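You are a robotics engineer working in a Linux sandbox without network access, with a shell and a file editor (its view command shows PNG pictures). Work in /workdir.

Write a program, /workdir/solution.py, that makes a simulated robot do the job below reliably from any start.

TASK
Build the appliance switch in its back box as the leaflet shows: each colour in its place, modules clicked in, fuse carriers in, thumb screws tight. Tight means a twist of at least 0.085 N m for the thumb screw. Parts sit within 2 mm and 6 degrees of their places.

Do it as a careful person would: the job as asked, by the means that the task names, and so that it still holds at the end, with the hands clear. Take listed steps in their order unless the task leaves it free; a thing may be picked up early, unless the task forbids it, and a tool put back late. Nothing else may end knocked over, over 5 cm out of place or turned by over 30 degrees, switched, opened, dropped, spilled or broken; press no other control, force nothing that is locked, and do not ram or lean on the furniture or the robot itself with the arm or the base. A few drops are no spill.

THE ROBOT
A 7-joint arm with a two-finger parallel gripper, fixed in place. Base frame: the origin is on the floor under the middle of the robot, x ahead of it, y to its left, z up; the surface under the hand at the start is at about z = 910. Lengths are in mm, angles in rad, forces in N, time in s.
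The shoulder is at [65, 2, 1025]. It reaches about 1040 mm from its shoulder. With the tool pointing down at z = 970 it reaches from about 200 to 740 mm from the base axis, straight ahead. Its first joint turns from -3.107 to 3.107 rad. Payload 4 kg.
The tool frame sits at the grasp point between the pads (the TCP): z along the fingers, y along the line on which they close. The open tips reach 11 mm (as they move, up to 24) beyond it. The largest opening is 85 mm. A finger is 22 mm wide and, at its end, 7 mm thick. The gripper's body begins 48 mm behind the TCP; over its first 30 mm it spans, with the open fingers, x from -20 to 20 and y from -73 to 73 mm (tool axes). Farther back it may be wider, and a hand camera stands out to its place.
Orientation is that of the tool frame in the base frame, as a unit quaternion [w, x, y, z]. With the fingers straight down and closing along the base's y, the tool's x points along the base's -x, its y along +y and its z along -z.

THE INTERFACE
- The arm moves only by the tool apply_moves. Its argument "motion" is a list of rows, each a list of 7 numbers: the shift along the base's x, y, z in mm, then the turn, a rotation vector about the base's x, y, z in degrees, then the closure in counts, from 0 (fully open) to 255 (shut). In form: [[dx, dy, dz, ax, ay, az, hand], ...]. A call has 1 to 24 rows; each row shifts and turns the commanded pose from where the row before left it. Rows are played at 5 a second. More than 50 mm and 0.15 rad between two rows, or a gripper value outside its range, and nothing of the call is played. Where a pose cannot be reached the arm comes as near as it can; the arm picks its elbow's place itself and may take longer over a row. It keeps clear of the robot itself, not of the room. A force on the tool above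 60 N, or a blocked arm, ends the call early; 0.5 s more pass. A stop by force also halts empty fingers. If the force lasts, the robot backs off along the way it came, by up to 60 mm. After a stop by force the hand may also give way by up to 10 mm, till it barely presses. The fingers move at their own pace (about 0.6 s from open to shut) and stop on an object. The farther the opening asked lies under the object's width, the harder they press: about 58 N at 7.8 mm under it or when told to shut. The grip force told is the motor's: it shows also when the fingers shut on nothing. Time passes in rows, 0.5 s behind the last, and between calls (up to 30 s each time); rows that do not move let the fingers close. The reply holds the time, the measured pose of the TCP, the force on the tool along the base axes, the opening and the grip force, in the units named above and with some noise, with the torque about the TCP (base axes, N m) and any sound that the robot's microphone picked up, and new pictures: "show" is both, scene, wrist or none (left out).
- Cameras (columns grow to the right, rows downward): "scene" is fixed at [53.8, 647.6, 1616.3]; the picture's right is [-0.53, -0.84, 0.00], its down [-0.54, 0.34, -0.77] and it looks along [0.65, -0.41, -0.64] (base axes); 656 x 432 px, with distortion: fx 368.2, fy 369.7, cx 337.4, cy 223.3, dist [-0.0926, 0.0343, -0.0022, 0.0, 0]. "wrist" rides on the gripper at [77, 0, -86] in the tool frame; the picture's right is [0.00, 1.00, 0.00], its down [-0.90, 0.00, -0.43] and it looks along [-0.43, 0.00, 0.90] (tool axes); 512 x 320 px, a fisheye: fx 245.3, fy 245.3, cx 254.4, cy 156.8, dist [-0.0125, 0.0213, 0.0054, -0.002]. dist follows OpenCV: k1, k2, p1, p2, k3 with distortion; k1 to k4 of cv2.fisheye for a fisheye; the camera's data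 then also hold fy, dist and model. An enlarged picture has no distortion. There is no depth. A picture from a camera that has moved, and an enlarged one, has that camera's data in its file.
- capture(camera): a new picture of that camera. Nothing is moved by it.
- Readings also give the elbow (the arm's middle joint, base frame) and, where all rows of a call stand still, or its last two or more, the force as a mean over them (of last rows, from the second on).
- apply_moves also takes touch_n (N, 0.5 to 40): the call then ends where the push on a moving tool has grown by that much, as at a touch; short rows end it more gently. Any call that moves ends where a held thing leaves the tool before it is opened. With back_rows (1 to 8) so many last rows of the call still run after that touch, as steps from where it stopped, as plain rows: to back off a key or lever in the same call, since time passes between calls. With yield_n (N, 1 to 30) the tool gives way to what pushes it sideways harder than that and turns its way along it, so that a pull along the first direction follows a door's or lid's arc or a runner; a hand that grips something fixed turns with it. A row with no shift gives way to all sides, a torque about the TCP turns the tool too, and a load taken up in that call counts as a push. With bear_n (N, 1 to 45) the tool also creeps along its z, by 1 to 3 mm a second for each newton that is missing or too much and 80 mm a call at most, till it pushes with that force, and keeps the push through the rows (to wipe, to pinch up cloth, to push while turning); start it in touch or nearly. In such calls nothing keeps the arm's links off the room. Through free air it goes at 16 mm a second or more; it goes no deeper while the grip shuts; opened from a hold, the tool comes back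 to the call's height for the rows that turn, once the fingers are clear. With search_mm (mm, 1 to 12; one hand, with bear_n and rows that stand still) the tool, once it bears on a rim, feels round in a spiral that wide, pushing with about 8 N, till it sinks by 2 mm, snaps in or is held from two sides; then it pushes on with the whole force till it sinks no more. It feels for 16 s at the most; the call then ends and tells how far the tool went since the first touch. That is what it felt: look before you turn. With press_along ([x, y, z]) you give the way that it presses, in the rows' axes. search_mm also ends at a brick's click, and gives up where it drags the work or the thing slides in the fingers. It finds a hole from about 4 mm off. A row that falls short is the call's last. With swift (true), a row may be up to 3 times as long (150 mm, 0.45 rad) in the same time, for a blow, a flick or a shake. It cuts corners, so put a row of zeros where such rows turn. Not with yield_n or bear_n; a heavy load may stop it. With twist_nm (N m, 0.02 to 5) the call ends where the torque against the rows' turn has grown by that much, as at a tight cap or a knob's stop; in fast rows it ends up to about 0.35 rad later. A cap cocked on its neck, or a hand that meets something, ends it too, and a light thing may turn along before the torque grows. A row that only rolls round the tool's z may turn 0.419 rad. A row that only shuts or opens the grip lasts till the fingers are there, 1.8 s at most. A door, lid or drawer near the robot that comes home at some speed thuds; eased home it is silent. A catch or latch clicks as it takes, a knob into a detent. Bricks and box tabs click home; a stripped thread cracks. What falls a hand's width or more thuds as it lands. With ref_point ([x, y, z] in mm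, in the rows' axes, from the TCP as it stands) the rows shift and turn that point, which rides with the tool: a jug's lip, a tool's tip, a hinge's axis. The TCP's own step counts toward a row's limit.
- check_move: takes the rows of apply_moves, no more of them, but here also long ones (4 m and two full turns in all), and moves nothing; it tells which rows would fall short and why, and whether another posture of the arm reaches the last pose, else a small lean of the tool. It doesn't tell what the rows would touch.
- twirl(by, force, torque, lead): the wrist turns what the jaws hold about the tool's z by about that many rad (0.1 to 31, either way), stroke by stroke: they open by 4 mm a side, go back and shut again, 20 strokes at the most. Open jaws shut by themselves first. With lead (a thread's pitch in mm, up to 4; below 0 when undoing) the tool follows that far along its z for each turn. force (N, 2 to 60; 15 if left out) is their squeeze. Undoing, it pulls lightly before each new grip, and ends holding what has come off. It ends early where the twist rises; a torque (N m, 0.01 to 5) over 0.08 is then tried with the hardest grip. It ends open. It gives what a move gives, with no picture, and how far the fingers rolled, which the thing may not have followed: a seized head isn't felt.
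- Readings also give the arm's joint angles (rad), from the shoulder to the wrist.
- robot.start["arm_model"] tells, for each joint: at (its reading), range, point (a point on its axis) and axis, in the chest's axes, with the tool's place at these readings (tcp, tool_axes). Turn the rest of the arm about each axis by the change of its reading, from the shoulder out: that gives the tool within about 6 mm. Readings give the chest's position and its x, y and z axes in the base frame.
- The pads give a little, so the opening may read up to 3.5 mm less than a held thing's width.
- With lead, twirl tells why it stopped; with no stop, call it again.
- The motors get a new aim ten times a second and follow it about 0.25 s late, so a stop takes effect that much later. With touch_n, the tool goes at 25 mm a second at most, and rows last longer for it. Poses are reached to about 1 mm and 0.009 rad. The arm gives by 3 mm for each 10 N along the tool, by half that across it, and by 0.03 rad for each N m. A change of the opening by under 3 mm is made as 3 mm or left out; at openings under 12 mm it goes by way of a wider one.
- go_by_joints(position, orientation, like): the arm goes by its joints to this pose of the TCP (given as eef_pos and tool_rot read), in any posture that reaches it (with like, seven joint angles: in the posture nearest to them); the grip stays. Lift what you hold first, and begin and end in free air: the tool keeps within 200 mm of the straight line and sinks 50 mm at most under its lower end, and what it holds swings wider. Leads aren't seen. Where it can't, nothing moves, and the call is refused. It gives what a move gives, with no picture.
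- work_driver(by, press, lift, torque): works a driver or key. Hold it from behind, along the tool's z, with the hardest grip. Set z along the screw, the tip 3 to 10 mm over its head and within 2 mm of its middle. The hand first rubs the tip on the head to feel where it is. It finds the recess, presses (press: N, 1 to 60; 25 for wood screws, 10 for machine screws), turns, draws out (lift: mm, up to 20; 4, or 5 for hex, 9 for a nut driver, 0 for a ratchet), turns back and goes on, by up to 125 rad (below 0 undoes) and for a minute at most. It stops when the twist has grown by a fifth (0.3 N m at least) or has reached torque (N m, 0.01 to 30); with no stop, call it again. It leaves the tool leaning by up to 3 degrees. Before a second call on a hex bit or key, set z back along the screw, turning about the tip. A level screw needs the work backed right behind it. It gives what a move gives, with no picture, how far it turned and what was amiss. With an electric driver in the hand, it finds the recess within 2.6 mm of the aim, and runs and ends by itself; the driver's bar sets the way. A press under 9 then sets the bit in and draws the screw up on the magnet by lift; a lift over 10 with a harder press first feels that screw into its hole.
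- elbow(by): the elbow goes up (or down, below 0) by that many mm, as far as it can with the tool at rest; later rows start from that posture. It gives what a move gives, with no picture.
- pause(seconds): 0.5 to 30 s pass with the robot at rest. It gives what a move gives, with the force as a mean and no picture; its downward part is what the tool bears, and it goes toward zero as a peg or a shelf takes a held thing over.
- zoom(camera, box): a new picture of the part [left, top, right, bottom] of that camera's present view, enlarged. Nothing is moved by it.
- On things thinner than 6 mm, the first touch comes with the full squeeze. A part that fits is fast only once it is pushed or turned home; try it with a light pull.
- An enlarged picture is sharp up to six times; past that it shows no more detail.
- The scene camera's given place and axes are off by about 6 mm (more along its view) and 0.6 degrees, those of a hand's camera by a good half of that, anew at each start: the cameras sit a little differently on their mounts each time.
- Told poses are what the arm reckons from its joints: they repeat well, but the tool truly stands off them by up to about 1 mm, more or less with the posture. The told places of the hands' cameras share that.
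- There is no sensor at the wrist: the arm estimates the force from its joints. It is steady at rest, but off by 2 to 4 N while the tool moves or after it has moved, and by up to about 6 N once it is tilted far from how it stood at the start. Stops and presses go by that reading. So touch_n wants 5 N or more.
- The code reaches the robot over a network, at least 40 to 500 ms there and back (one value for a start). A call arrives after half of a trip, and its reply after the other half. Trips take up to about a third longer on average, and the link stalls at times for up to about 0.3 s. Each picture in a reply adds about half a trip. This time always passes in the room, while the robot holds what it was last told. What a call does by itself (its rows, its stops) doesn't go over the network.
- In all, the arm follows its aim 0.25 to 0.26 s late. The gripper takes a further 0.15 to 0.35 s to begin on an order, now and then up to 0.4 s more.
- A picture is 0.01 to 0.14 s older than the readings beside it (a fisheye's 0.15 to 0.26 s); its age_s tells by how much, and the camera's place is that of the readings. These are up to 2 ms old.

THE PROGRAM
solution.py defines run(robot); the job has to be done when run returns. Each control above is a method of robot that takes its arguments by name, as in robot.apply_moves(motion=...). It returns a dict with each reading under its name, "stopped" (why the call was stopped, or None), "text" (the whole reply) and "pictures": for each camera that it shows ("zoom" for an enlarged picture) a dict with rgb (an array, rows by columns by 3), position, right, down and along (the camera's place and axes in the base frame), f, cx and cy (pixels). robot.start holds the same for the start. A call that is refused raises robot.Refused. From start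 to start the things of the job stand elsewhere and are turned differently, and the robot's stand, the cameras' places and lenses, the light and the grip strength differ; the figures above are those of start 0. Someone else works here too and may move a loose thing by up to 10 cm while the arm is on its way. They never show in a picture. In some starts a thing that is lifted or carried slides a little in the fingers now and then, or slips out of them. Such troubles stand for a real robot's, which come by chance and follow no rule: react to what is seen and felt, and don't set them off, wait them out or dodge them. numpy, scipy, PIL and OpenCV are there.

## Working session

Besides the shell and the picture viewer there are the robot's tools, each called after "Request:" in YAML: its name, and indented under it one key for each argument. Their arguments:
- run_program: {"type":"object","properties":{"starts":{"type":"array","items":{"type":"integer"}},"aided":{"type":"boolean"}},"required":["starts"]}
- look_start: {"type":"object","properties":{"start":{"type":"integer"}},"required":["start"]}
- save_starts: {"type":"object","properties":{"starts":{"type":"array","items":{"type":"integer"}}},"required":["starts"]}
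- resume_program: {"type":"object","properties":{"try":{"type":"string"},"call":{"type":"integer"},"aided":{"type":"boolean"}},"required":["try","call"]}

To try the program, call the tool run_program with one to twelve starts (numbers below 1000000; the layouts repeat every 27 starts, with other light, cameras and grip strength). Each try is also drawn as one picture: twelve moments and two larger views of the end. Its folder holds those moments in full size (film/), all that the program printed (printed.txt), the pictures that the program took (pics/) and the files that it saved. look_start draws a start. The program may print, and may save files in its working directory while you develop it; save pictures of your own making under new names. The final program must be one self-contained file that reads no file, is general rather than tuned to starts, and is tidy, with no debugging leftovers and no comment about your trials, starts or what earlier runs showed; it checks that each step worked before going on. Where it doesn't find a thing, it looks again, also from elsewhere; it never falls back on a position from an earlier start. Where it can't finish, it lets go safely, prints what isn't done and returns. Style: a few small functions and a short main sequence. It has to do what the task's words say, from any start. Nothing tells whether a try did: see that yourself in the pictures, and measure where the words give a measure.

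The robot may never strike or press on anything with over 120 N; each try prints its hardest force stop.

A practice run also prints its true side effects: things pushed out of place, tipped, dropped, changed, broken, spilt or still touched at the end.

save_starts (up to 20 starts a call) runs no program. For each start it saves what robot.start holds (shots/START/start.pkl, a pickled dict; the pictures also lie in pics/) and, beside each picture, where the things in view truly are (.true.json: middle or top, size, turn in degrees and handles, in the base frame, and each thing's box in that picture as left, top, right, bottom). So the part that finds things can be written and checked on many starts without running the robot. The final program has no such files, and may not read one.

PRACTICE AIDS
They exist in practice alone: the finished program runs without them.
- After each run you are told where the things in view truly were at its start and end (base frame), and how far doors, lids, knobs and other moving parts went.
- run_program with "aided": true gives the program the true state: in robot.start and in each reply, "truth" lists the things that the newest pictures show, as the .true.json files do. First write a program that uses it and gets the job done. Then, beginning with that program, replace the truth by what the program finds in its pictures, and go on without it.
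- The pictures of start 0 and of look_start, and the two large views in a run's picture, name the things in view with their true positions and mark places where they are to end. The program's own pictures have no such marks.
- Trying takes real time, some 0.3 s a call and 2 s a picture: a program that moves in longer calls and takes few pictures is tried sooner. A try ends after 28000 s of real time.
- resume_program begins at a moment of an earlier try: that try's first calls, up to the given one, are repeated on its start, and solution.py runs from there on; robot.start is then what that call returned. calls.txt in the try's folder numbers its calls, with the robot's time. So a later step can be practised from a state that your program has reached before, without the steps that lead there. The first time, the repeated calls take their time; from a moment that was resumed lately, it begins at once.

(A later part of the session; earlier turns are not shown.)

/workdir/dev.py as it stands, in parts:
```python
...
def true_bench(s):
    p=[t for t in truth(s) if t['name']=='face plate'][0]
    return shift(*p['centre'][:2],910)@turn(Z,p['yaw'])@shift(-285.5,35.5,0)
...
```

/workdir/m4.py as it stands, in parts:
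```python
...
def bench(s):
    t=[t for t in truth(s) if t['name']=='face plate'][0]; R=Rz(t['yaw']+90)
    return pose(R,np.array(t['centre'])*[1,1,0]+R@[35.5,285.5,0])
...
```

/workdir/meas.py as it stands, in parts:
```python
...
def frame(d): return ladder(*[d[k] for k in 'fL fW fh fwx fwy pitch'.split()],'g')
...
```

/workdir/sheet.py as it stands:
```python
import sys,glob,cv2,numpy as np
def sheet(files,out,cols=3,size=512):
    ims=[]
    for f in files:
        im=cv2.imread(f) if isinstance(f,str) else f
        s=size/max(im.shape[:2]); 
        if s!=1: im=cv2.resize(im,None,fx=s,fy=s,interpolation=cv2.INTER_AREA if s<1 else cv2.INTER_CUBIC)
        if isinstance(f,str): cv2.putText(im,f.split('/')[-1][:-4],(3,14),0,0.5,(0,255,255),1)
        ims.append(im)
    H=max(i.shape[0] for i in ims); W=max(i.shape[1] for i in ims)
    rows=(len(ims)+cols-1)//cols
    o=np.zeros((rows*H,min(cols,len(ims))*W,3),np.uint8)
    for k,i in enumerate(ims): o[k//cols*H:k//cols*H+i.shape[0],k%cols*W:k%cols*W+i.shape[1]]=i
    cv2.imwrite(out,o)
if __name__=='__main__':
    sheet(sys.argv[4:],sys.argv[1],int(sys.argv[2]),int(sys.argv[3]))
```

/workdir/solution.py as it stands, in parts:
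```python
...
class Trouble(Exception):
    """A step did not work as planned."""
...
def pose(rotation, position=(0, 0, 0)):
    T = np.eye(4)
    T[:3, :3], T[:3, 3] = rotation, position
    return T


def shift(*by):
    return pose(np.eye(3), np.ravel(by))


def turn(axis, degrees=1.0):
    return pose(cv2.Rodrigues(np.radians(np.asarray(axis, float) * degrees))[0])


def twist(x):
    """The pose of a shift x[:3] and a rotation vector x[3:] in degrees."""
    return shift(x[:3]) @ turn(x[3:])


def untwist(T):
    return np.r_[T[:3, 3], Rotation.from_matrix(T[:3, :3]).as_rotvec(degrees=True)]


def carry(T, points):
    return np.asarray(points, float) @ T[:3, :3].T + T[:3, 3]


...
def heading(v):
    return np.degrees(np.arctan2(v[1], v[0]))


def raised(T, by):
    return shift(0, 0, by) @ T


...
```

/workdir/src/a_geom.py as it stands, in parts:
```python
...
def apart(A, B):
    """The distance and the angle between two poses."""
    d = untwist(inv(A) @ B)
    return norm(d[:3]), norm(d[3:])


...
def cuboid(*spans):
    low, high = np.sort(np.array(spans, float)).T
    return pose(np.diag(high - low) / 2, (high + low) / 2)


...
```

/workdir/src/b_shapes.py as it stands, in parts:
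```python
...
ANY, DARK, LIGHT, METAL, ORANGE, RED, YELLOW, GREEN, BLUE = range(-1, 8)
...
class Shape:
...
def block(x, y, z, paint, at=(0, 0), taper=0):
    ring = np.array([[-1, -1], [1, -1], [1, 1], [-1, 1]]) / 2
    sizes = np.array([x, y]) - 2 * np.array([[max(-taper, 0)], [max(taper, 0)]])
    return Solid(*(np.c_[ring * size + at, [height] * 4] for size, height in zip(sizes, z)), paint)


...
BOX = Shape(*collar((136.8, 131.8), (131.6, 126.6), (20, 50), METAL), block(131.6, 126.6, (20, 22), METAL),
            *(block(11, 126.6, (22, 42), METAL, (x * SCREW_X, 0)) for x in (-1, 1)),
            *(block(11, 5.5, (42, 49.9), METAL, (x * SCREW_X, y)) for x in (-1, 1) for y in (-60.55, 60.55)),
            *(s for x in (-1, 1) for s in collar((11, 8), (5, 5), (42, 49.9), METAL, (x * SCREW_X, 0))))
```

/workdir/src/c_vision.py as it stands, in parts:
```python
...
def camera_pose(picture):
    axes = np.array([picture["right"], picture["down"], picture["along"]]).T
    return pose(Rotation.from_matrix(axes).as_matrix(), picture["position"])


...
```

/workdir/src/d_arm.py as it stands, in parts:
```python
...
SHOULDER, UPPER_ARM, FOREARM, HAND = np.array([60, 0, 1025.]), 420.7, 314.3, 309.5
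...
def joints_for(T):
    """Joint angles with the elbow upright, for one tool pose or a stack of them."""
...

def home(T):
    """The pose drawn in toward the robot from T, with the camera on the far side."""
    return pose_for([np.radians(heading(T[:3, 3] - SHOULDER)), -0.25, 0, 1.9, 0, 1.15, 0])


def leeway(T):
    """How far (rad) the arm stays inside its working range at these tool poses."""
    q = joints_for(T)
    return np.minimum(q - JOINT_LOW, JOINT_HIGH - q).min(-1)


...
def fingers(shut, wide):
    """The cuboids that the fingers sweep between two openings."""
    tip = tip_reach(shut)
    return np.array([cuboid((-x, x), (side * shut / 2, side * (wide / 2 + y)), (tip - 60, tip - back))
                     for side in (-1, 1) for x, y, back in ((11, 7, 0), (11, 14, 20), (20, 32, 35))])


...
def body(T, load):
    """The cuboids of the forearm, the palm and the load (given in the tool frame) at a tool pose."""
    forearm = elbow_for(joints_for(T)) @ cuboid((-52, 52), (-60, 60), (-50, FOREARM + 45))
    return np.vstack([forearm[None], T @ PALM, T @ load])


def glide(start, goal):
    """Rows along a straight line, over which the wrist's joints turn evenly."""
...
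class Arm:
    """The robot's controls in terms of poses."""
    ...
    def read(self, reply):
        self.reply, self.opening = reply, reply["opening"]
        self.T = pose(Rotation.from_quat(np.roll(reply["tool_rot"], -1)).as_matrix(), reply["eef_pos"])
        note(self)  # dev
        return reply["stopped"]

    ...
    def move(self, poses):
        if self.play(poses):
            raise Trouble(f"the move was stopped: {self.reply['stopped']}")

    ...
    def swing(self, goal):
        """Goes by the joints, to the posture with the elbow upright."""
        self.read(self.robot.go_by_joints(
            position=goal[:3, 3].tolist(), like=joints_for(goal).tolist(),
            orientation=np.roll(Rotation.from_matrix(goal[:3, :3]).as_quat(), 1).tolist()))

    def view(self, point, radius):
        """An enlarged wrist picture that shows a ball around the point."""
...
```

```bash
cd /workdir; python3 - <<'E'
s=open('src/b_shapes.py').read()
s=s.rstrip()+'''
TAPES = [block(20, 35, (0, 18), BLUE, (x, y)) for x in (-97, 97) for y in (-60, 60)]
BENCH = Shape(*TAPES, block(137, 132, (20, 50), METAL))
LEAFLET = Shape(block(430, 6, (0, 305), LIGHT, (0, 3)))


'''
open('src/b_shapes.py','w').write(s)
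s=open('src/d_arm.py').read()
s=s.replace("-0.25, 0, 1.9, 0, 1.15, 0])","-0.25, 0, 1.9, 0, 0.9, 0])")
s=s.replace("def home(T):\n    \"\"\"The pose drawn in toward the robot from T, with the camera on the far side.\"\"\"","def home(point):\n    \"\"\"The pose drawn in toward the robot from a point, with the camera on the far side.\"\"\"").replace("heading(T[:3, 3] - SHOULDER)","heading(point - SHOULDER)")
open('src/d_arm.py','w').write(s.rstrip()+'\n\n\n')
E
cat > src/f_room.py <<'E'
# ---------------------------------------------------------------- the room

TOP = cuboid((-2000, 2000), (-2000, 2000), (-200, -2))
ROOM = np.array([cuboid((-2000, 2000), (445, 900), (0, 900)), cuboid((-2000, 310), (95, 900), (495, 900))])
FIXTURES = np.array([cuboid((-96, 96), (-90, 90), (0, 20)), cuboid((232, 339), (-102, 31), (0, 22)),
                     cuboid((233, 317), (75, 106), (0, 22)), cuboid((-700, -432), (0, 300), (0, 115)),
                     cuboid((-470, -430), (-108, -68), (0, 20)), cuboid((-700, -485), (-140, 0), (0, 90))])
LEAFLET_FOOT = shift(-45, 240, 0) @ turn(X, -29.5)


class Cell:
    """The arm and what is known of the things around it."""

    def __init__(self, robot):
        self.arm, self.parts, self.held, self.bench = Arm(robot), [], None, SAME
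        self.leaflet = LEAFLET_FOOT @ cuboid((-400, 400), (-10, 10), (0, 320))

    def things(self, *without):
        """The cuboids of all that stands on the work top."""
        return np.vstack([self.bench @ np.vstack([FIXTURES, BOX.cuboids, self.leaflet[None]]),
                          *(p.T @ p.kind.shape.cuboids for p in self.parts if p not in (self.held, *without))])

    def obstacles(self, *without):
        return np.vstack([self.bench @ TOP[None], self.bench @ ROOM, self.things(*without)])

    def load(self):
        """The cuboids of the fingers and of what they hold, in the tool frame."""
        held = inv(self.arm.T) @ self.held.T @ self.held.kind.shape.cuboids if self.held else NOTHING
        return np.vstack([fingers(round(self.arm.opening), round(self.arm.opening)), held])

    def route(self, goal):
        """Free rows from the tool to the goal, or None."""
        start, load, obstacles = self.arm.T, self.load(), self.obstacles()
        margin = min(25, *(gap(body(T, load), obstacles) - 1 for T in (start, goal)))
        slack = min(0, *leeway(np.array([start, goal]))) - 0.04
        between = [[], [home(goal[:3, 3])], [home(start[:3, 3]), home(goal[:3, 3])]]
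        for vias, height in product(between, (0, 100, 140, 180)):
            over = [raised(T, max(0, self.bench[2, 3] + height - T[2, 3])) for T in (start, goal)]
            corners = [start, over[0], *vias, over[1], goal]
            legs = [glide(a, b) for a, b in zip(corners, corners[1:]) if max(apart(a, b)) > 0.01] or [[goal]]
            rows = [T for leg in legs for T in leg + leg[-1:]][:-1]
            halfway = [a @ twist(untwist(inv(a) @ b) / 2) for a, b in zip([start] + rows, rows)]
            if leeway(np.array(rows)).min() > slack and all(
                    gap(body(T, load), obstacles) > margin for T in rows + halfway):
                return rows

    def travel(self, goal):
        rows = self.route(goal)
        if not rows:
            raise Trouble("there is no free way")
        self.arm.move(rows)

    def look(self, point, distance, radius, lean=(30, 0, 0)):
        """A view of the point. The tool leans outward, leans sideways and is spun about as given."""
        load, obstacles, options = self.load(), self.obstacles(), []
        radial = turn(Z, heading(point - SHOULDER))
        for *angles, share in product(range(0, 61, 15), range(-30, 31, 15), range(-120, 121, 30), (1, 0.8)):
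            R = radial @ turn(Y, -angles[0]) @ turn(X, 180 + angles[1]) @ turn(Z, angles[2]) @ self.arm.camera
            T = pose(R[:3, :3], point - distance * share * R[:3, 2]) @ inv(self.arm.camera)
            options.append((norm(np.subtract(angles, lean) / (15, 15, 30)) + 8 * (1 - share), T))
        for _, T in sorted(options, key=lambda option: option[0]):
            if leeway(T) > 0.1 and gap(body(T, load), obstacles) > 20 and self.route(T):
                self.travel(T)
                return self.arm.view(point, radius)
        raise Trouble("there is no place to look from")


E
cat > src/z_dev.py <<'E'
import pickle, time
np.set_printoptions(precision=2, suppress=True, linewidth=220)
LOG = open('log.txt', 'w')
class Spy:
    n = 0; t = 0; truth = []
    def __init__(self, robot):
        self.robot, self.start, self.Refused = robot, robot.start, robot.Refused
        self.file = open('calls.pkl', 'wb'); self.keep('start', {}, robot.start)
    def keep(self, name, kw, r):
        Spy.t = r.get('t', Spy.t); Spy.truth = r.get('truth') or Spy.truth
        r = dict(r); r['pictures'] = {k: {a: b for a, b in p.items() if a != 'rgb'} for k, p in r.get('pictures', {}).items()}
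        pickle.dump((Spy.n, name, kw, r), self.file); self.file.flush()
    def __getattr__(self, name):
        def call(**kw):
            Spy.n += 1; Spy.last = name, {k: v for k, v in kw.items() if k not in ('motion', 'position', 'orientation', 'like')}, len(kw.get('motion', ''))
            r = getattr(self.robot, name)(**kw); self.keep(name, kw, r); return r
        return call
def log(*a): print(f'[{Spy.n} {Spy.t:.0f}s]', *(round(float(x), 2) if isinstance(x, (float, np.floating)) else x for x in a), file=LOG, flush=True)
def note(a):
    r = a.reply; known = ('t:','eef_pos','tool_rot','wrist_force','moment','opening','grip_force','joint','elbow','chest','mean force','stopped in','truth')
    log('   .', getattr(Spy, 'last', ''), r['eef_pos'], 'F', r['wrist_force'], 'op', r['opening'], 'q3', r['joint angles'][2], ' | '.join(l for l in r['text'].split('\n') if not l.startswith(known))[:200] if Spy.n else '')
_run = run
def run(robot):
    _run(Spy(robot)); log('end, cpu', time.process_time())
E
cat > build.py <<'E'
import sys,glob
mode=sys.argv[1] if len(sys.argv)>1 else 'dev'
files=sorted(glob.glob('/workdir/src/[a-y]_*.py'))
s=''.join(open(f).read().rstrip()+'\n\n\n' for f in files)
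if mode=='final': s='\n'.join(l for l in s.split('\n') if not l.endswith('# dev')).rstrip()+'\n'
else: s+=(open(sys.argv[2]).read() if len(sys.argv)>2 else '')+'\n'+open('/workdir/src/z_dev.py').read()
compile(s,'solution.py','exec'); open('/workdir/solution.py','w').write(s); print(mode,len(s.split('\n')),'lines')
E
cat >> dev.py <<'E'
def log(*a): pass
def note(a): pass
def calls(run):
    run=glob.glob(f'/workdir/runs/{run}')[0]; out=[]; f=open(run+'/calls.pkl','rb')
    while True:
        try: out.append(pickle.load(f))
        except Exception: break
    return out
class Fake:
    """Kinematic stand-in."""
    class Refused(Exception): pass
    def __init__(s,k):
        s.start=start(k); s.T=pose(Rotation.from_quat(np.roll(s.start['tool_rot'],-1)).as_matrix(),s.start['eef_pos']); s.o=85; s.t=0; s.cam=inv(s.T)@camera_pose(s.start['pictures']['wrist'])
    def reply(s): return dict(stopped=None,text='',t=s.t,eef_pos=s.T[:3,3].copy(),tool_rot=np.roll(Rotation.from_matrix(s.T[:3,:3]).as_quat(),1),opening=s.o,wrist_force=[0,0,0],**{'joint angles':joints_for(s.T)})
    def apply_moves(s,motion,**k):
        for r in motion:
            assert norm(r[:3])<=50 and norm(r[3:6])<=8.59,r
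            s.T=pose((turn(r[3:6])@s.T)[:3,:3],s.T[:3,3]+r[:3]); s.o=(255-r[6])/3; s.t+=.2
        s.t+=.7; return s.reply()
    def go_by_joints(s,position,orientation,like): s.T=pose(Rotation.from_quat(np.roll(orientation,-1)).as_matrix(),position); return s.reply()
    def zoom(s,camera,box):
        C=s.T@s.cam; return dict(pictures=dict(zoom=dict(rgb=np.zeros((64,64,3),np.uint8),position=C[:3,3],right=C[:3,0],down=C[:3,1],along=C[:3,2],f=50,cx=32,cy=32)))
E
cat > exp1.py <<'E'
def survey_data(robot, B):
    cell = Cell(robot); arm = cell.arm; tags = []
    arm.swing(home(arm.T[:3, 3]))
    for pan in (0, 40, -40):
        arm.move(glide(arm.T, home(SHOULDER + 400 * turn(Z, pan)[:3, 0])))
        arm.view(carry(arm.T @ arm.camera, 400 * Z), 1000); log('lookout', pan)
    cell.bench = B
    for lean in ((15, 0, 0), (30, 30, 60), (15, -30, -90), (45, 0, -30)):
        cell.look(carry(B, 45 * Z), 220, 110, lean); log('calib', lean, untwist(inv(B) @ arm.T))
    cell.look(carry(B, (-45, 240, 40)), 420, 1000, (60, 0, 0)); log('leaflet', untwist(inv(B) @ arm.T))
    for k, x in enumerate((-350, -185, -20, 145, 310)):
        for y in (-30, 175)[::(-1) ** k]:
            cell.look(carry(B, (x, y, 10)), 330, 190, (45, 0, 0)); log('cell', x, y, untwist(inv(B) @ arm.T), joints_for(arm.T), arm.reply['joint angles'])
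def run(robot):
    p = [t for t in robot.start['truth'] if t['name'] == 'face plate'][0]
    survey_data(robot, shift(*p['centre'][:2], 910) @ turn(Z, p['yaw']) @ shift(-285.5, 35.5, 0))
E
cat > /tmp/t2.py <<'E'
from dev import *
exec(open('exp1.py').read())
for s in range(14):
    out=[]; 
    import dev
    def log(*a):
        if a[0] in('cell','leaflet'):
            T=twist(a[3] if a[0]=='cell' else a[1])@r.cam; out.append(f"{np.degrees(np.arccos(-T[2,2])):.0f}/{T[2,3]:.0f}")
    r=Fake(s); t=time.time(); survey_data(r,true_bench(s)); print(s,round(time.time()-t,1),round(r.t),*out)
E
PYTHONPATH=. python3 /tmp/t2.py
```

```text
Traceback (most recent call last):
  File "/tmp/t2.py", line 1, in <module>
    from dev import *
  File "/workdir/dev.py", line 6, in <module>
    _load()
    ~~~~~^^
  File "/workdir/dev.py", line 5, in _load
    exec(compile(open(f).read(),f,'exec'),globals())
    ~~~~^^^^^^^^^^^^^^^^^^^^^^^^^^^^^^^^^^^^^^^^^^^^
  File "/workdir/src/a_geom.py", line 11, in <module>
    import cv2
ModuleNotFoundError: No module named 'cv2'
```

```bash
cd /workdir; echo $PYTHONPATH; python3 /tmp/t2.py
```

```text
0 1.2 38 36/379 5/339 20/321 5/339 20/321 5/339 5/339 5/339 5/339 20/321 5/339
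1 1.0 38 36/380 5/339 20/321 20/321 5/339 20/321 20/321 5/339 20/321 20/321 20/321
2 1.3 40 36/379 5/339 20/321 20/321 5/339 20/321 5/339 5/339 20/321 20/321 5/339
3 1.4 37 36/380 20/321 20/321 5/339 20/321 5/339 5/339 5/339 20/321 20/321 5/339
4 1.3 39 36/380 4/339 19/321 19/321 4/339 19/321 4/339 4/339 19/321 19/321 4/339
5 1.1 37 36/379 5/339 20/321 20/321 20/321 20/321 5/339 20/321 20/321 5/339 20/321
6 1.1 38 36/379 5/339 20/321 20/321 20/321 20/321 5/339 20/321 20/321 5/339 20/321
7 1.5 41 36/379 5/339 20/321 23/314 20/321 5/339 5/339 20/321 5/339 23/314 20/321
8 0.8 37 36/380 5/339 20/321 20/321 20/321 20/321 20/321 20/321 20/321 5/339 20/321
9 0.6 38 36/380 4/339 19/321 19/321 19/321 19/321 4/339 19/321 19/321 4/339 19/321
10 0.8 40 36/380 19/321 19/321 4/339 19/321 4/339 4/339 4/339 19/321 19/321 4/339
11 0.6 37 36/380 4/339 19/321 19/321 19/321 19/321 4/339 19/321 19/321 4/339 19/321
12 0.7 40 36/380 5/339 20/321 20/321 20/321 20/321 5/339 5/339 20/321 20/321 5/339
13 1.1 38 36/380 4/339 19/321 19/321 19/321 19/321 19/321 19/321 19/321 4/339 19/321
```

```bash
cd /workdir; python3 build.py dev exp1.py
```

```text
dev 622 lines
```

Request:
run_program:
  starts: [0,2,3,4,6,7,8,9,10,11]
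  aided: true

```text
start 0: the program ran to its end; ended at 52 s after 37 calls; force stops 0; side effects: none; picture: runs/015_start0/film.png
truly, at the start (base frame, mm): grid frame middle [455.0, -44.0, 914.0], turned 7.0 degrees; grid frame middle [606.0, 0.0, 914.0], turned -119.0 degrees; fuse carrier middle [507.0, 324.0, 922.0], turned -101.0 degrees; fuse carrier middle [562.0, 427.0, 922.0], turned -71.0 degrees; fuse carrier middle [498.0, 414.0, 922.0], turned 50.0 degrees; fuse carrier middle [604.0, 470.0, 922.0], turned 12.0 degrees; face plate middle [443.0, -185.0, 936.0], turned -90.0 degrees; red switch module middle [395.0, 443.0, 923.0], turned -43.0 degrees; fuse module middle [360.0, 71.0, 923.0], turned -37.0 degrees; blue switch module middle [596.0, 355.0, 923.0], turned 116.0 degrees; fuse module middle [564.0, 233.0, 923.0], turned -36.0 degrees; green switch module middle [464.0, 480.0, 923.0], turned 85.0 degrees; fuse module middle [588.0, 121.0, 923.0], turned -173.0 degrees; yellow switch module middle [407.0, 345.0, 923.0], turned -31.0 degrees; fuse module middle [442.0, 240.0, 923.0], turned 148.0 degrees; thumb screw middle [490.0, -75.0, 917.0], turned -83.0 degrees
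truly, at the end (base frame, mm): grid frame middle [455.0, -44.0, 914.0], turned 7.0 degrees; grid frame middle [606.0, 0.0, 914.0], turned -119.0 degrees; fuse carrier middle [507.0, 324.0, 922.0], turned -101.0 degrees; fuse carrier middle [562.0, 427.0, 922.0], turned -71.0 degrees; fuse carrier middle [498.0, 414.0, 922.0], turned 50.0 degrees; fuse carrier middle [604.0, 470.0, 922.0], turned 12.0 degrees; face plate middle [443.0, -185.0, 936.0], turned -90.0 degrees; red switch module middle [395.0, 443.0, 923.0], turned -43.0 degrees; fuse module middle [360.0, 71.0, 923.0], turned -37.0 degrees; blue switch module middle [596.0, 355.0, 923.0], turned 116.0 degrees; fuse module middle [564.0, 233.0, 923.0], turned -36.0 degrees; green switch module middle [464.0, 480.0, 923.0], turned 85.0 degrees; fuse module middle [588.0, 121.0, 923.0], turned -173.0 degrees; yellow switch module middle [407.0, 345.0, 923.0], turned -31.0 degrees; fuse module middle [442.0, 240.0, 923.0], turned 148.0 degrees; thumb screw middle [490.0, -75.0, 917.0], turned -83.0 degrees

start 2: the program ran to its end; ended at 62 s after 38 calls; force stops 0; side effects: none; picture: runs/015_start2/film.png
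truly, at the start (base frame, mm): grid frame middle [500.0, 11.0, 914.0], turned 4.0 degrees; grid frame middle [673.0, -40.0, 914.0], turned 16.0 degrees; fuse carrier middle [412.0, 157.0, 922.0], turned 146.0 degrees; fuse carrier middle [407.0, 357.0, 922.0], turned -146.0 degrees; fuse carrier middle [448.0, 462.0, 922.0], turned 90.0 degrees; fuse carrier middle [640.0, 128.0, 922.0], turned -110.0 degrees; face plate middle [493.0, -135.0, 936.0], turned -90.0 degrees; red switch module middle [603.0, 509.0, 923.0], turned -80.0 degrees; fuse module middle [669.0, 336.0, 923.0], turned 106.0 degrees; blue switch module middle [425.0, 258.0, 923.0], turned 44.0 degrees; fuse module middle [645.0, 242.0, 923.0], turned -121.0 degrees; green switch module middle [511.0, 491.0, 923.0], turned 60.0 degrees; fuse module middle [518.0, 415.0, 923.0], turned -75.0 degrees; yellow switch module middle [521.0, 323.0, 923.0], turned -152.0 degrees; fuse module middle [596.0, 325.0, 923.0], turned 15.0 degrees; thumb screw middle [397.0, -105.0, 917.0], turned 95.0 degrees
truly, at the end (base frame, mm): grid frame middle [500.0, 11.0, 914.0], turned 4.0 degrees; grid frame middle [673.0, -40.0, 914.0], turned 16.0 degrees; fuse carrier middle [412.0, 157.0, 922.0], turned 146.0 degrees; fuse carrier middle [407.0, 357.0, 922.0], turned -146.0 degrees; fuse carrier middle [448.0, 462.0, 922.0], turned 90.0 degrees; fuse carrier middle [640.0, 128.0, 922.0], turned -110.0 degrees; face plate middle [493.0, -135.0, 936.0], turned -90.0 degrees; red switch module middle [603.0, 509.0, 923.0], turned -80.0 degrees; fuse module middle [669.0, 336.0, 923.0], turned 106.0 degrees; blue switch module middle [425.0, 258.0, 923.0], turned 44.0 degrees; fuse module middle [645.0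, 242.0, 923.0], turned -121.0 degrees; green switch module middle [511.0, 491.0, 923.0], turned 60.0 degrees; fuse module middle [518.0, 415.0, 923.0], turned -75.0 degrees; yellow switch module middle [521.0, 323.0, 923.0], turned -152.0 degrees; fuse module middle [596.0, 325.0, 923.0], turned 15.0 degrees; thumb screw middle [397.0, -105.0, 917.0], turned 95.0 degrees

start 3: the program crashed; ended at 7 s after 2 calls; force stops 0; side effects: none; picture: runs/015_start3/film.png
truly, at the start (base frame, mm): grid frame middle [381.0, -683.0, 914.0], turned -80.0 degrees; grid frame middle [240.0, -394.0, 914.0], turned -22.0 degrees; fuse carrier middle [403.0, -420.0, 922.0], turned -23.0 degrees; fuse carrier middle [603.0, -272.0, 922.0], turned -7.0 degrees; fuse carrier middle [470.0, -131.0, 922.0], turned -22.0 degrees; fuse carrier middle [521.0, -115.0, 922.0], turned -137.0 degrees; face plate middle [147.0, -479.0, 936.0], turned -135.0 degrees; red switch module middle [539.0, -317.0, 923.0], turned -160.0 degrees; fuse module middle [605.0, -99.0, 923.0], turned -127.0 degrees; blue switch module middle [477.0, -446.0, 923.0], turned 69.0 degrees; fuse module middle [654.0, -152.0, 923.0], turned 136.0 degrees; green switch module middle [498.0, -32.0, 923.0], turned -34.0 degrees; fuse module middle [759.0, -170.0, 923.0], turned -103.0 degrees; yellow switch module middle [407.0, -162.0, 923.0], turned 178.0 degrees; fuse module middle [583.0, 10.0, 923.0], turned 63.0 degrees; thumb screw middle [333.0, -450.0, 917.0], turned 103.0 degrees
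truly, at the end (base frame, mm): grid frame middle [381.0, -683.0, 914.0], turned -80.0 degrees; grid frame middle [240.0, -394.0, 914.0], turned -22.0 degrees; fuse carrier middle [403.0, -420.0, 922.0], turned -23.0 degrees; fuse carrier middle [603.0, -272.0, 922.0], turned -7.0 degrees; fuse carrier middle [470.0, -131.0, 922.0], turned -22.0 degrees; fuse carrier middle [521.0, -115.0, 922.0], turned -137.0 degrees; face plate middle [147.0, -479.0, 936.0], turned -135.0 degrees; red switch module middle [539.0, -317.0, 923.0], turned -160.0 degrees; fuse module middle [605.0, -99.0, 923.0], turned -127.0 degrees; blue switch module middle [477.0, -446.0, 923.0], turned 69.0 degrees; fuse module middle [654.0, -152.0, 923.0], turned 136.0 degrees; green switch module middle [498.0, -32.0, 923.0], turned -34.0 degrees; fuse module middle [759.0, -170.0, 923.0], turned -103.0 degrees; yellow switch module middle [407.0, -162.0, 923.0], turned 178.0 degrees; fuse module middle [583.0, 10.0, 923.0], turned 63.0 degrees; thumb screw middle [333.0, -450.0, 917.0], turned 103.0 degrees
Traceback (most recent call last):
  File "solution.py", line 621, in run
    _run(Spy(robot)); log('end, cpu', time.process_time())
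    ~~~~^^^^^^^^^^^^
  File "solution.py", line 596, in run
    survey_data(robot, shift(*p['centre'][:2], 910) @ turn(Z, p['yaw']) @ shift(-285.5, 35.5, 0))
    ~~~~~~~~~~~^^^^^^^^^^^^^^^^^^^^^^^^^^^^^^^^^^^^^^^^^^^^^^^^^^^^^^^^^^^^^^^^^^^^^^^^^^^^^^^^^^
  File "solution.py", line 585, in survey_data
    arm.move(glide(arm.T, home(SHOULDER + 400 * turn(Z, pan)[:3, 0])))
    ~~~~~~~~^^^^^^^^^^^^^^^^^^^^^^^^^^^^^^^^^^^^^^^^^^^^^^^^^^^^^^^^^^
  File "solution.py", line 478, in move
    if self.play(poses):
       ~~~~~~~~~^^^^^^^
  File "solution.py", line 474, in play
    if self.read(self.robot.apply_moves(motion=np.array(rows[i:i + 24]).tolist(), **options)):
                 ~~~~~~~~~~~~~~~~~~~~~~^^^^^^^^^^^^^^^^^^^^^^^^^^^^^^^^^^^^^^^^^^^^^^^^^^^^^
  File "solution.py", line 613, in call
    r = getattr(self.robot, name)(**kw); self.keep(name, kw, r); return r
Refused: -1.0 is not a number from 0 to 255

start 4: the program crashed; ended at 9 s after 2 calls; force stops 0; side effects: none; picture: runs/015_start4/film.png
truly, at the start (base frame, mm): grid frame middle [464.0, 19.0, 914.0], turned 8.0 degrees; grid frame middle [623.0, 15.0, 914.0], turned 12.0 degrees; fuse carrier middle [557.0, 444.0, 922.0], turned -43.0 degrees; fuse carrier middle [679.0, 317.0, 922.0], turned 159.0 degrees; fuse carrier middle [615.0, 423.0, 922.0], turned -136.0 degrees; fuse carrier middle [769.0, 480.0, 922.0], turned -10.0 degrees; face plate middle [493.0, -135.0, 936.0], turned -90.0 degrees; red switch module middle [420.0, 387.0, 923.0], turned 156.0 degrees; fuse module middle [643.0, 160.0, 923.0], turned -132.0 degrees; blue switch module middle [567.0, 501.0, 923.0], turned 63.0 degrees; fuse module middle [657.0, 235.0, 923.0], turned 75.0 degrees; green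 switch module middle [606.0, 303.0, 923.0], turned -128.0 degrees; fuse module middle [414.0, 316.0, 923.0], turned 58.0 degrees; yellow switch module middle [513.0, 315.0, 923.0], turned 21.0 degrees; fuse module middle [673.0, 389.0, 923.0], turned 62.0 degrees; thumb screw middle [651.0, -126.0, 917.0], turned -34.0 degrees
truly, at the end (base frame, mm): grid frame middle [464.0, 19.0, 914.0], turned 8.0 degrees; grid frame middle [623.0, 15.0, 914.0], turned 12.0 degrees; fuse carrier middle [557.0, 444.0, 922.0], turned -43.0 degrees; fuse carrier middle [679.0, 317.0, 922.0], turned 159.0 degrees; fuse carrier middle [615.0, 423.0, 922.0], turned -136.0 degrees; fuse carrier middle [769.0, 480.0, 922.0], turned -10.0 degrees; face plate middle [493.0, -135.0, 936.0], turned -90.0 degrees; red switch module middle [420.0, 387.0, 923.0], turned 156.0 degrees; fuse module middle [643.0, 160.0, 923.0], turned -132.0 degrees; blue switch module middle [567.0, 501.0, 923.0], turned 63.0 degrees; fuse module middle [657.0, 235.0, 923.0], turned 75.0 degrees; green switch module middle [606.0, 303.0, 923.0], turned -128.0 degrees; fuse module middle [414.0, 316.0, 923.0], turned 58.0 degrees; yellow switch module middle [513.0, 315.0, 923.0], turned 21.0 degrees; fuse module middle [673.0, 389.0, 923.0], turned 62.0 degrees; thumb screw middle [651.0, -126.0, 917.0], turned -34.0 degrees
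Traceback (most recent call last):
  File "solution.py", line 621, in run
    _run(Spy(robot)); log('end, cpu', time.process_time())
    ~~~~^^^^^^^^^^^^
  File "solution.py", line 596, in run
    survey_data(robot, shift(*p['centre'][:2], 910) @ turn(Z, p['yaw']) @ shift(-285.5, 35.5, 0))
    ~~~~~~~~~~~^^^^^^^^^^^^^^^^^^^^^^^^^^^^^^^^^^^^^^^^^^^^^^^^^^^^^^^^^^^^^^^^^^^^^^^^^^^^^^^^^^
  File "solution.py", line 585, in survey_data
    arm.move(glide(arm.T, home(SHOULDER + 400 * turn(Z, pan)[:3, 0])))
    ~~~~~~~~^^^^^^^^^^^^^^^^^^^^^^^^^^^^^^^^^^^^^^^^^^^^^^^^^^^^^^^^^^
  File "solution.py", line 478, in move
    if self.play(poses):
       ~~~~~~~~~^^^^^^^
  File "solution.py", line 474, in play
    if self.read(self.robot.apply_moves(motion=np.array(rows[i:i + 24]).tolist(), **options)):
                 ~~~~~~~~~~~~~~~~~~~~~~^^^^^^^^^^^^^^^^^^^^^^^^^^^^^^^^^^^^^^^^^^^^^^^^^^^^^
  File "solution.py", line 613, in call
    r = getattr(self.robot, name)(**kw); self.keep(name, kw, r); return r
Refused: -1.0 is not a number from 0 to 255

start 6: the program crashed; ended at 0 s after 1 calls; force stops 0; side effects: none; picture: runs/015_start6/film.png
truly, at the start (base frame, mm): grid frame middle [516.0, -240.0, 914.0], turned 29.0 degrees; grid frame middle [729.0, -161.0, 914.0], turned -104.0 degrees; fuse carrier middle [461.0, -123.0, 922.0], turned -5.0 degrees; fuse carrier middle [523.0, 69.0, 922.0], turned 151.0 degrees; fuse carrier middle [519.0, 120.0, 922.0], turned 11.0 degrees; fuse carrier middle [784.0, 222.0, 922.0], turned -19.0 degrees; face plate middle [543.0, -335.0, 936.0], turned -90.0 degrees; red switch module middle [662.0, 298.0, 923.0], turned 93.0 degrees; fuse module middle [456.0, -26.0, 923.0], turned -59.0 degrees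; blue switch module middle [664.0, 199.0, 923.0], turned -19.0 degrees; fuse module middle [644.0, 122.0, 923.0], turned 48.0 degrees; green switch module middle [555.0, 301.0, 923.0], turned -18.0 degrees; fuse module middle [728.0, -44.0, 923.0], turned 62.0 degrees; yellow switch module middle [731.0, 63.0, 923.0], turned -102.0 degrees; fuse module middle [552.0, 197.0, 923.0], turned -90.0 degrees; thumb screw middle [720.0, -293.0, 917.0], turned -35.0 degrees
truly, at the end (base frame, mm): grid frame middle [516.0, -240.0, 914.0], turned 29.0 degrees; grid frame middle [729.0, -161.0, 914.0], turned -104.0 degrees; fuse carrier middle [461.0, -123.0, 922.0], turned -5.0 degrees; fuse carrier middle [523.0, 69.0, 922.0], turned 151.0 degrees; fuse carrier middle [519.0, 120.0, 922.0], turned 11.0 degrees; fuse carrier middle [784.0, 222.0, 922.0], turned -19.0 degrees; face plate middle [543.0, -335.0, 936.0], turned -90.0 degrees; red switch module middle [662.0, 298.0, 923.0], turned 93.0 degrees; fuse module middle [456.0, -26.0, 923.0], turned -59.0 degrees; blue switch module middle [664.0, 199.0, 923.0], turned -19.0 degrees; fuse module middle [644.0, 122.0, 923.0], turned 48.0 degrees; green switch module middle [555.0, 301.0, 923.0], turned -18.0 degrees; fuse module middle [728.0, -44.0, 923.0], turned 62.0 degrees; yellow switch module middle [731.0, 63.0, 923.0], turned -102.0 degrees; fuse module middle [552.0, 197.0, 923.0], turned -90.0 degrees; thumb screw middle [720.0, -293.0, 917.0], turned -35.0 degrees
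Traceback (most recent call last):
  File "solution.py", line 621, in run
    _run(Spy(robot)); log('end, cpu', time.process_time())
    ~~~~^^^^^^^^^^^^
  File "solution.py", line 596, in run
    survey_data(robot, shift(*p['centre'][:2], 910) @ turn(Z, p['yaw']) @ shift(-285.5, 35.5, 0))
    ~~~~~~~~~~~^^^^^^^^^^^^^^^^^^^^^^^^^^^^^^^^^^^^^^^^^^^^^^^^^^^^^^^^^^^^^^^^^^^^^^^^^^^^^^^^^^
  File "solution.py", line 583, in survey_data
    arm.swing(home(arm.T[:3, 3]))
    ~~~~~~~~~^^^^^^^^^^^^^^^^^^^^
  File "solution.py", line 500, in swing
    self.read(self.robot.go_by_joints(
              ~~~~~~~~~~~~~~~~~~~~~~~^
  File "solution.py", line 613, in call
    r = getattr(self.robot, name)(**kw); self.keep(name, kw, r); return r
Refused: it found no way there; nothing moved

start 7: the program crashed; ended at 9 s after 2 calls; force stops 0; side effects: none; picture: runs/015_start7/film.png
truly, at the start (base frame, mm): grid frame middle [439.0, 76.0, 914.0], turned 12.0 degrees; grid frame middle [612.0, -38.0, 914.0], turned 87.0 degrees; fuse carrier middle [385.0, 406.0, 922.0], turned 152.0 degrees; fuse carrier middle [409.0, 549.0, 922.0], turned -59.0 degrees; fuse carrier middle [274.0, 287.0, 922.0], turned 45.0 degrees; fuse carrier middle [465.0, 446.0, 922.0], turned -50.0 degrees; face plate middle [343.0, -35.0, 936.0], turned -90.0 degrees; red switch module middle [286.0, 611.0, 923.0], turned -9.0 degrees; fuse module middle [523.0, 175.0, 923.0], turned 83.0 degrees; blue switch module middle [320.0, 380.0, 923.0], turned -109.0 degrees; fuse module middle [404.0, 610.0, 923.0], turned -155.0 degrees; green switch module middle [325.0, 489.0, 923.0], turned -116.0 degrees; fuse module middle [528.0, 466.0, 923.0], turned -43.0 degrees; yellow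 switch module middle [508.0, 251.0, 923.0], turned 130.0 degrees; fuse module middle [536.0, 539.0, 923.0], turned 115.0 degrees; thumb screw middle [630.0, 50.0, 917.0], turned -84.0 degrees
truly, at the end (base frame, mm): grid frame middle [439.0, 76.0, 914.0], turned 12.0 degrees; grid frame middle [612.0, -38.0, 914.0], turned 87.0 degrees; fuse carrier middle [385.0, 406.0, 922.0], turned 152.0 degrees; fuse carrier middle [409.0, 549.0, 922.0], turned -59.0 degrees; fuse carrier middle [274.0, 287.0, 922.0], turned 45.0 degrees; fuse carrier middle [465.0, 446.0, 922.0], turned -50.0 degrees; face plate middle [343.0, -35.0, 936.0], turned -90.0 degrees; red switch module middle [286.0, 611.0, 923.0], turned -9.0 degrees; fuse module middle [523.0, 175.0, 923.0], turned 83.0 degrees; blue switch module middle [320.0, 380.0, 923.0], turned -109.0 degrees; fuse module middle [404.0, 610.0, 923.0], turned -155.0 degrees; green switch module middle [325.0, 489.0, 923.0], turned -116.0 degrees; fuse module middle [528.0, 466.0, 923.0], turned -43.0 degrees; yellow switch module middle [508.0, 251.0, 923.0], turned 130.0 degrees; fuse module middle [536.0, 539.0, 923.0], turned 115.0 degrees; thumb screw middle [630.0, 50.0, 917.0], turned -84.0 degrees
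Traceback (most recent call last):
  File "solution.py", line 621, in run
    _run(Spy(robot)); log('end, cpu', time.process_time())
    ~~~~^^^^^^^^^^^^
  File "solution.py", line 596, in run
    survey_data(robot, shift(*p['centre'][:2], 910) @ turn(Z, p['yaw']) @ shift(-285.5, 35.5, 0))
    ~~~~~~~~~~~^^^^^^^^^^^^^^^^^^^^^^^^^^^^^^^^^^^^^^^^^^^^^^^^^^^^^^^^^^^^^^^^^^^^^^^^^^^^^^^^^^
  File "solution.py", line 585, in survey_data
    arm.move(glide(arm.T, home(SHOULDER + 400 * turn(Z, pan)[:3, 0])))
    ~~~~~~~~^^^^^^^^^^^^^^^^^^^^^^^^^^^^^^^^^^^^^^^^^^^^^^^^^^^^^^^^^^
  File "solution.py", line 478, in move
    if self.play(poses):
       ~~~~~~~~~^^^^^^^
  File "solution.py", line 474, in play
    if self.read(self.robot.apply_moves(motion=np.array(rows[i:i + 24]).tolist(), **options)):
                 ~~~~~~~~~~~~~~~~~~~~~~^^^^^^^^^^^^^^^^^^^^^^^^^^^^^^^^^^^^^^^^^^^^^^^^^^^^^
  File "solution.py", line 613, in call
    r = getattr(self.robot, name)(**kw); self.keep(name, kw, r); return r
Refused: -1.0 is not a number from 0 to 255

start 8: the program ran to its end; ended at 54 s after 37 calls; force stops 0; side effects: none; picture: runs/015_start8/film.png
truly, at the start (base frame, mm): grid frame middle [541.0, -165.0, 914.0], turned -22.0 degrees; grid frame middle [713.0, -136.0, 914.0], turned -8.0 degrees; fuse carrier middle [753.0, -55.0, 922.0], turned 9.0 degrees; fuse carrier middle [505.0, 309.0, 922.0], turned -2.0 degrees; fuse carrier middle [682.0, 191.0, 922.0], turned -72.0 degrees; fuse carrier middle [605.0, 154.0, 922.0], turned 101.0 degrees; face plate middle [543.0, -285.0, 936.0], turned -90.0 degrees; red switch module middle [740.0, 30.0, 923.0], turned 106.0 degrees; fuse module middle [770.0, 284.0, 923.0], turned 163.0 degrees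; blue switch module middle [562.0, 216.0, 923.0], turned 48.0 degrees; fuse module middle [622.0, 316.0, 923.0], turned 154.0 degrees; green switch module middle [636.0, 246.0, 923.0], turned 164.0 degrees; fuse module middle [479.0, 381.0, 923.0], turned -122.0 degrees; yellow switch module middle [478.0, 206.0, 923.0], turned 40.0 degrees; fuse module middle [557.0, 362.0, 923.0], turned 101.0 degrees; thumb screw middle [660.0, -132.0, 922.0], turned 74.0 degrees
truly, at the end (base frame, mm): grid frame middle [541.0, -165.0, 914.0], turned -22.0 degrees; grid frame middle [713.0, -136.0, 914.0], turned -8.0 degrees; fuse carrier middle [753.0, -55.0, 922.0], turned 9.0 degrees; fuse carrier middle [505.0, 309.0, 922.0], turned -2.0 degrees; fuse carrier middle [682.0, 191.0, 922.0], turned -72.0 degrees; fuse carrier middle [605.0, 154.0, 922.0], turned 101.0 degrees; face plate middle [543.0, -285.0, 936.0], turned -90.0 degrees; red switch module middle [740.0, 30.0, 923.0], turned 106.0 degrees; fuse module middle [770.0, 284.0, 923.0], turned 163.0 degrees; blue switch module middle [562.0, 216.0, 923.0], turned 48.0 degrees; fuse module middle [622.0, 316.0, 923.0], turned 154.0 degrees; green switch module middle [636.0, 246.0, 923.0], turned 164.0 degrees; fuse module middle [479.0, 381.0, 923.0], turned -122.0 degrees; yellow switch module middle [478.0, 206.0, 923.0], turned 40.0 degrees; fuse module middle [557.0, 362.0, 923.0], turned 101.0 degrees; thumb screw middle [660.0, -132.0, 922.0], turned 74.0 degrees

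start 9: the program crashed; ended at 0 s after 1 calls; force stops 0; side effects: none; picture: runs/015_start9/film.png
truly, at the start (base frame, mm): grid frame middle [668.0, -149.0, 914.0], turned 6.0 degrees; grid frame middle [781.0, -288.0, 914.0], turned 76.0 degrees; fuse carrier middle [605.0, 281.0, 922.0], turned 72.0 degrees; fuse carrier middle [494.0, 113.0, 922.0], turned -72.0 degrees; fuse carrier middle [615.0, 107.0, 922.0], turned -94.0 degrees; fuse carrier middle [560.0, 298.0, 922.0], turned -110.0 degrees; face plate middle [543.0, -285.0, 936.0], turned -90.0 degrees; red switch module middle [651.0, 336.0, 923.0], turned 34.0 degrees; fuse module middle [672.0, 162.0, 923.0], turned -68.0 degrees; blue switch module middle [758.0, 320.0, 923.0], turned -119.0 degrees; fuse module middle [560.0, 170.0, 923.0], turned -3.0 degrees; green switch module middle [748.0, 227.0, 923.0], turned -137.0 degrees; fuse module middle [484.0, 189.0, 923.0], turned -81.0 degrees; yellow switch module middle [753.0, 72.0, 923.0], turned 15.0 degrees; fuse module middle [491.0, 289.0, 923.0], turned -114.0 degrees; thumb screw middle [706.0, -59.0, 917.0], turned -54.0 degrees
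truly, at the end (base frame, mm): grid frame middle [668.0, -149.0, 914.0], turned 6.0 degrees; grid frame middle [781.0, -288.0, 914.0], turned 76.0 degrees; fuse carrier middle [605.0, 281.0, 922.0], turned 72.0 degrees; fuse carrier middle [494.0, 113.0, 922.0], turned -72.0 degrees; fuse carrier middle [615.0, 107.0, 922.0], turned -94.0 degrees; fuse carrier middle [560.0, 298.0, 922.0], turned -110.0 degrees; face plate middle [543.0, -285.0, 936.0], turned -90.0 degrees; red switch module middle [651.0, 336.0, 923.0], turned 34.0 degrees; fuse module middle [672.0, 162.0, 923.0], turned -68.0 degrees; blue switch module middle [758.0, 320.0, 923.0], turned -119.0 degrees; fuse module middle [560.0, 170.0, 923.0], turned -3.0 degrees; green switch module middle [748.0, 227.0, 923.0], turned -137.0 degrees; fuse module middle [484.0, 189.0, 923.0], turned -81.0 degrees; yellow switch module middle [753.0, 72.0, 923.0], turned 15.0 degrees; fuse module middle [491.0, 289.0, 923.0], turned -114.0 degrees; thumb screw middle [706.0, -59.0, 917.0], turned -54.0 degrees
Traceback (most recent call last):
  File "solution.py", line 621, in run
    _run(Spy(robot)); log('end, cpu', time.process_time())
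    ~~~~^^^^^^^^^^^^
  File "solution.py", line 596, in run
    survey_data(robot, shift(*p['centre'][:2], 910) @ turn(Z, p['yaw']) @ shift(-285.5, 35.5, 0))
    ~~~~~~~~~~~^^^^^^^^^^^^^^^^^^^^^^^^^^^^^^^^^^^^^^^^^^^^^^^^^^^^^^^^^^^^^^^^^^^^^^^^^^^^^^^^^^
  File "solution.py", line 583, in survey_data
    arm.swing(home(arm.T[:3, 3]))
    ~~~~~~~~~^^^^^^^^^^^^^^^^^^^^
  File "solution.py", line 500, in swing
    self.read(self.robot.go_by_joints(
              ~~~~~~~~~~~~~~~~~~~~~~~^
  File "solution.py", line 613, in call
    r = getattr(self.robot, name)(**kw); self.keep(name, kw, r); return r
Refused: it found no way there; nothing moved

start 10: the program crashed; ended at 8 s after 2 calls; force stops 0; side effects: none; picture: runs/015_start10/film.png
truly, at the start (base frame, mm): grid frame middle [764.0, 341.0, 914.0], turned 140.0 degrees; grid frame middle [550.0, 283.0, 914.0], turned 36.0 degrees; fuse carrier middle [161.0, 650.0, 922.0], turned -126.0 degrees; fuse carrier middle [286.0, 580.0, 922.0], turned -91.0 degrees; fuse carrier middle [119.0, 481.0, 922.0], turned -125.0 degrees; fuse carrier middle [254.0, 469.0, 922.0], turned 67.0 degrees; face plate middle [550.0, 76.0, 936.0], turned -45.0 degrees; red switch module middle [260.0, 366.0, 923.0], turned -61.0 degrees; fuse module middle [256.0, 262.0, 923.0], turned -127.0 degrees; blue switch module middle [319.0, 189.0, 923.0], turned 170.0 degrees; fuse module middle [69.0, 535.0, 923.0], turned 10.0 degrees; green switch module middle [224.0, 518.0, 923.0], turned 147.0 degrees; fuse module middle [203.0, 614.0, 923.0], turned -170.0 degrees; yellow switch module middle [253.0, 676.0, 923.0], turned -49.0 degrees; fuse module middle [432.0, 474.0, 923.0], turned 127.0 degrees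; thumb screw middle [562.0, 236.0, 917.0], turned -82.0 degrees
truly, at the end (base frame, mm): grid frame middle [764.0, 341.0, 914.0], turned 140.0 degrees; grid frame middle [550.0, 283.0, 914.0], turned 36.0 degrees; fuse carrier middle [161.0, 650.0, 922.0], turned -126.0 degrees; fuse carrier middle [286.0, 580.0, 922.0], turned -91.0 degrees; fuse carrier middle [119.0, 481.0, 922.0], turned -125.0 degrees; fuse carrier middle [254.0, 469.0, 922.0], turned 67.0 degrees; face plate middle [550.0, 76.0, 936.0], turned -45.0 degrees; red switch module middle [260.0, 366.0, 923.0], turned -61.0 degrees; fuse module middle [256.0, 262.0, 923.0], turned -127.0 degrees; blue switch module middle [319.0, 189.0, 923.0], turned 170.0 degrees; fuse module middle [69.0, 535.0, 923.0], turned 10.0 degrees; green switch module middle [224.0, 518.0, 923.0], turned 147.0 degrees; fuse module middle [203.0, 614.0, 923.0], turned -170.0 degrees; yellow switch module middle [253.0, 676.0, 923.0], turned -49.0 degrees; fuse module middle [432.0, 474.0, 923.0], turned 127.0 degrees; thumb screw middle [562.0, 236.0, 917.0], turned -82.0 degrees
Traceback (most recent call last):
  File "solution.py", line 621, in run
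    _run(Spy(robot)); log('end, cpu', time.process_time())
    ~~~~^^^^^^^^^^^^
  File "solution.py", line 596, in run
    survey_data(robot, shift(*p['centre'][:2], 910) @ turn(Z, p['yaw']) @ shift(-285.5, 35.5, 0))
    ~~~~~~~~~~~^^^^^^^^^^^^^^^^^^^^^^^^^^^^^^^^^^^^^^^^^^^^^^^^^^^^^^^^^^^^^^^^^^^^^^^^^^^^^^^^^^
  File "solution.py", line 585, in survey_data
    arm.move(glide(arm.T, home(SHOULDER + 400 * turn(Z, pan)[:3, 0])))
    ~~~~~~~~^^^^^^^^^^^^^^^^^^^^^^^^^^^^^^^^^^^^^^^^^^^^^^^^^^^^^^^^^^
  File "solution.py", line 478, in move
    if self.play(poses):
       ~~~~~~~~~^^^^^^^
  File "solution.py", line 474, in play
    if self.read(self.robot.apply_moves(motion=np.array(rows[i:i + 24]).tolist(), **options)):
                 ~~~~~~~~~~~~~~~~~~~~~~^^^^^^^^^^^^^^^^^^^^^^^^^^^^^^^^^^^^^^^^^^^^^^^^^^^^^
  File "solution.py", line 613, in call
    r = getattr(self.robot, name)(**kw); self.keep(name, kw, r); return r
Refused: -1.0 is not a number from 0 to 255

start 11: the program ran to its end; ended at 54 s after 37 calls; force stops 0; side effects: none; picture: runs/015_start11/film.png
truly, at the start (base frame, mm): grid frame middle [539.0, -139.0, 914.0], turned -4.0 degrees; grid frame middle [733.0, -161.0, 914.0], turned 3.0 degrees; fuse carrier middle [751.0, -31.0, 922.0], turned -52.0 degrees; fuse carrier middle [696.0, 176.0, 922.0], turned 108.0 degrees; fuse carrier middle [734.0, 114.0, 922.0], turned -172.0 degrees; fuse carrier middle [614.0, 122.0, 922.0], turned -125.0 degrees; face plate middle [543.0, -285.0, 936.0], turned -90.0 degrees; red switch module middle [721.0, 278.0, 923.0], turned 117.0 degrees; fuse module middle [533.0, 358.0, 923.0], turned 176.0 degrees; blue switch module middle [508.0, 180.0, 923.0], turned -150.0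 degrees; fuse module middle [631.0, 182.0, 923.0], turned -13.0 degrees; green switch module middle [627.0, 292.0, 923.0], turned -6.0 degrees; fuse module middle [462.0, 61.0, 923.0], turned -162.0 degrees; yellow switch module middle [741.0, 355.0, 923.0], turned -97.0 degrees; fuse module middle [538.0, 276.0, 923.0], turned 30.0 degrees; thumb screw middle [727.0, -175.0, 919.0], turned 61.0 degrees
truly, at the end (base frame, mm): grid frame middle [539.0, -139.0, 914.0], turned -4.0 degrees; grid frame middle [733.0, -161.0, 914.0], turned 3.0 degrees; fuse carrier middle [751.0, -31.0, 922.0], turned -52.0 degrees; fuse carrier middle [696.0, 176.0, 922.0], turned 108.0 degrees; fuse carrier middle [734.0, 114.0, 922.0], turned -172.0 degrees; fuse carrier middle [614.0, 122.0, 922.0], turned -125.0 degrees; face plate middle [543.0, -285.0, 936.0], turned -90.0 degrees; red switch module middle [721.0, 278.0, 923.0], turned 117.0 degrees; fuse module middle [533.0, 358.0, 923.0], turned 176.0 degrees; blue switch module middle [508.0, 180.0, 923.0], turned -150.0 degrees; fuse module middle [631.0, 182.0, 923.0], turned -13.0 degrees; green switch module middle [627.0, 292.0, 923.0], turned -6.0 degrees; fuse module middle [462.0, 61.0, 923.0], turned -162.0 degrees; yellow switch module middle [741.0, 355.0, 923.0], turned -97.0 degrees; fuse module middle [538.0, 276.0, 923.0], turned 30.0 degrees; thumb screw middle [727.0, -175.0, 919.0], turned 61.0 degrees
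```

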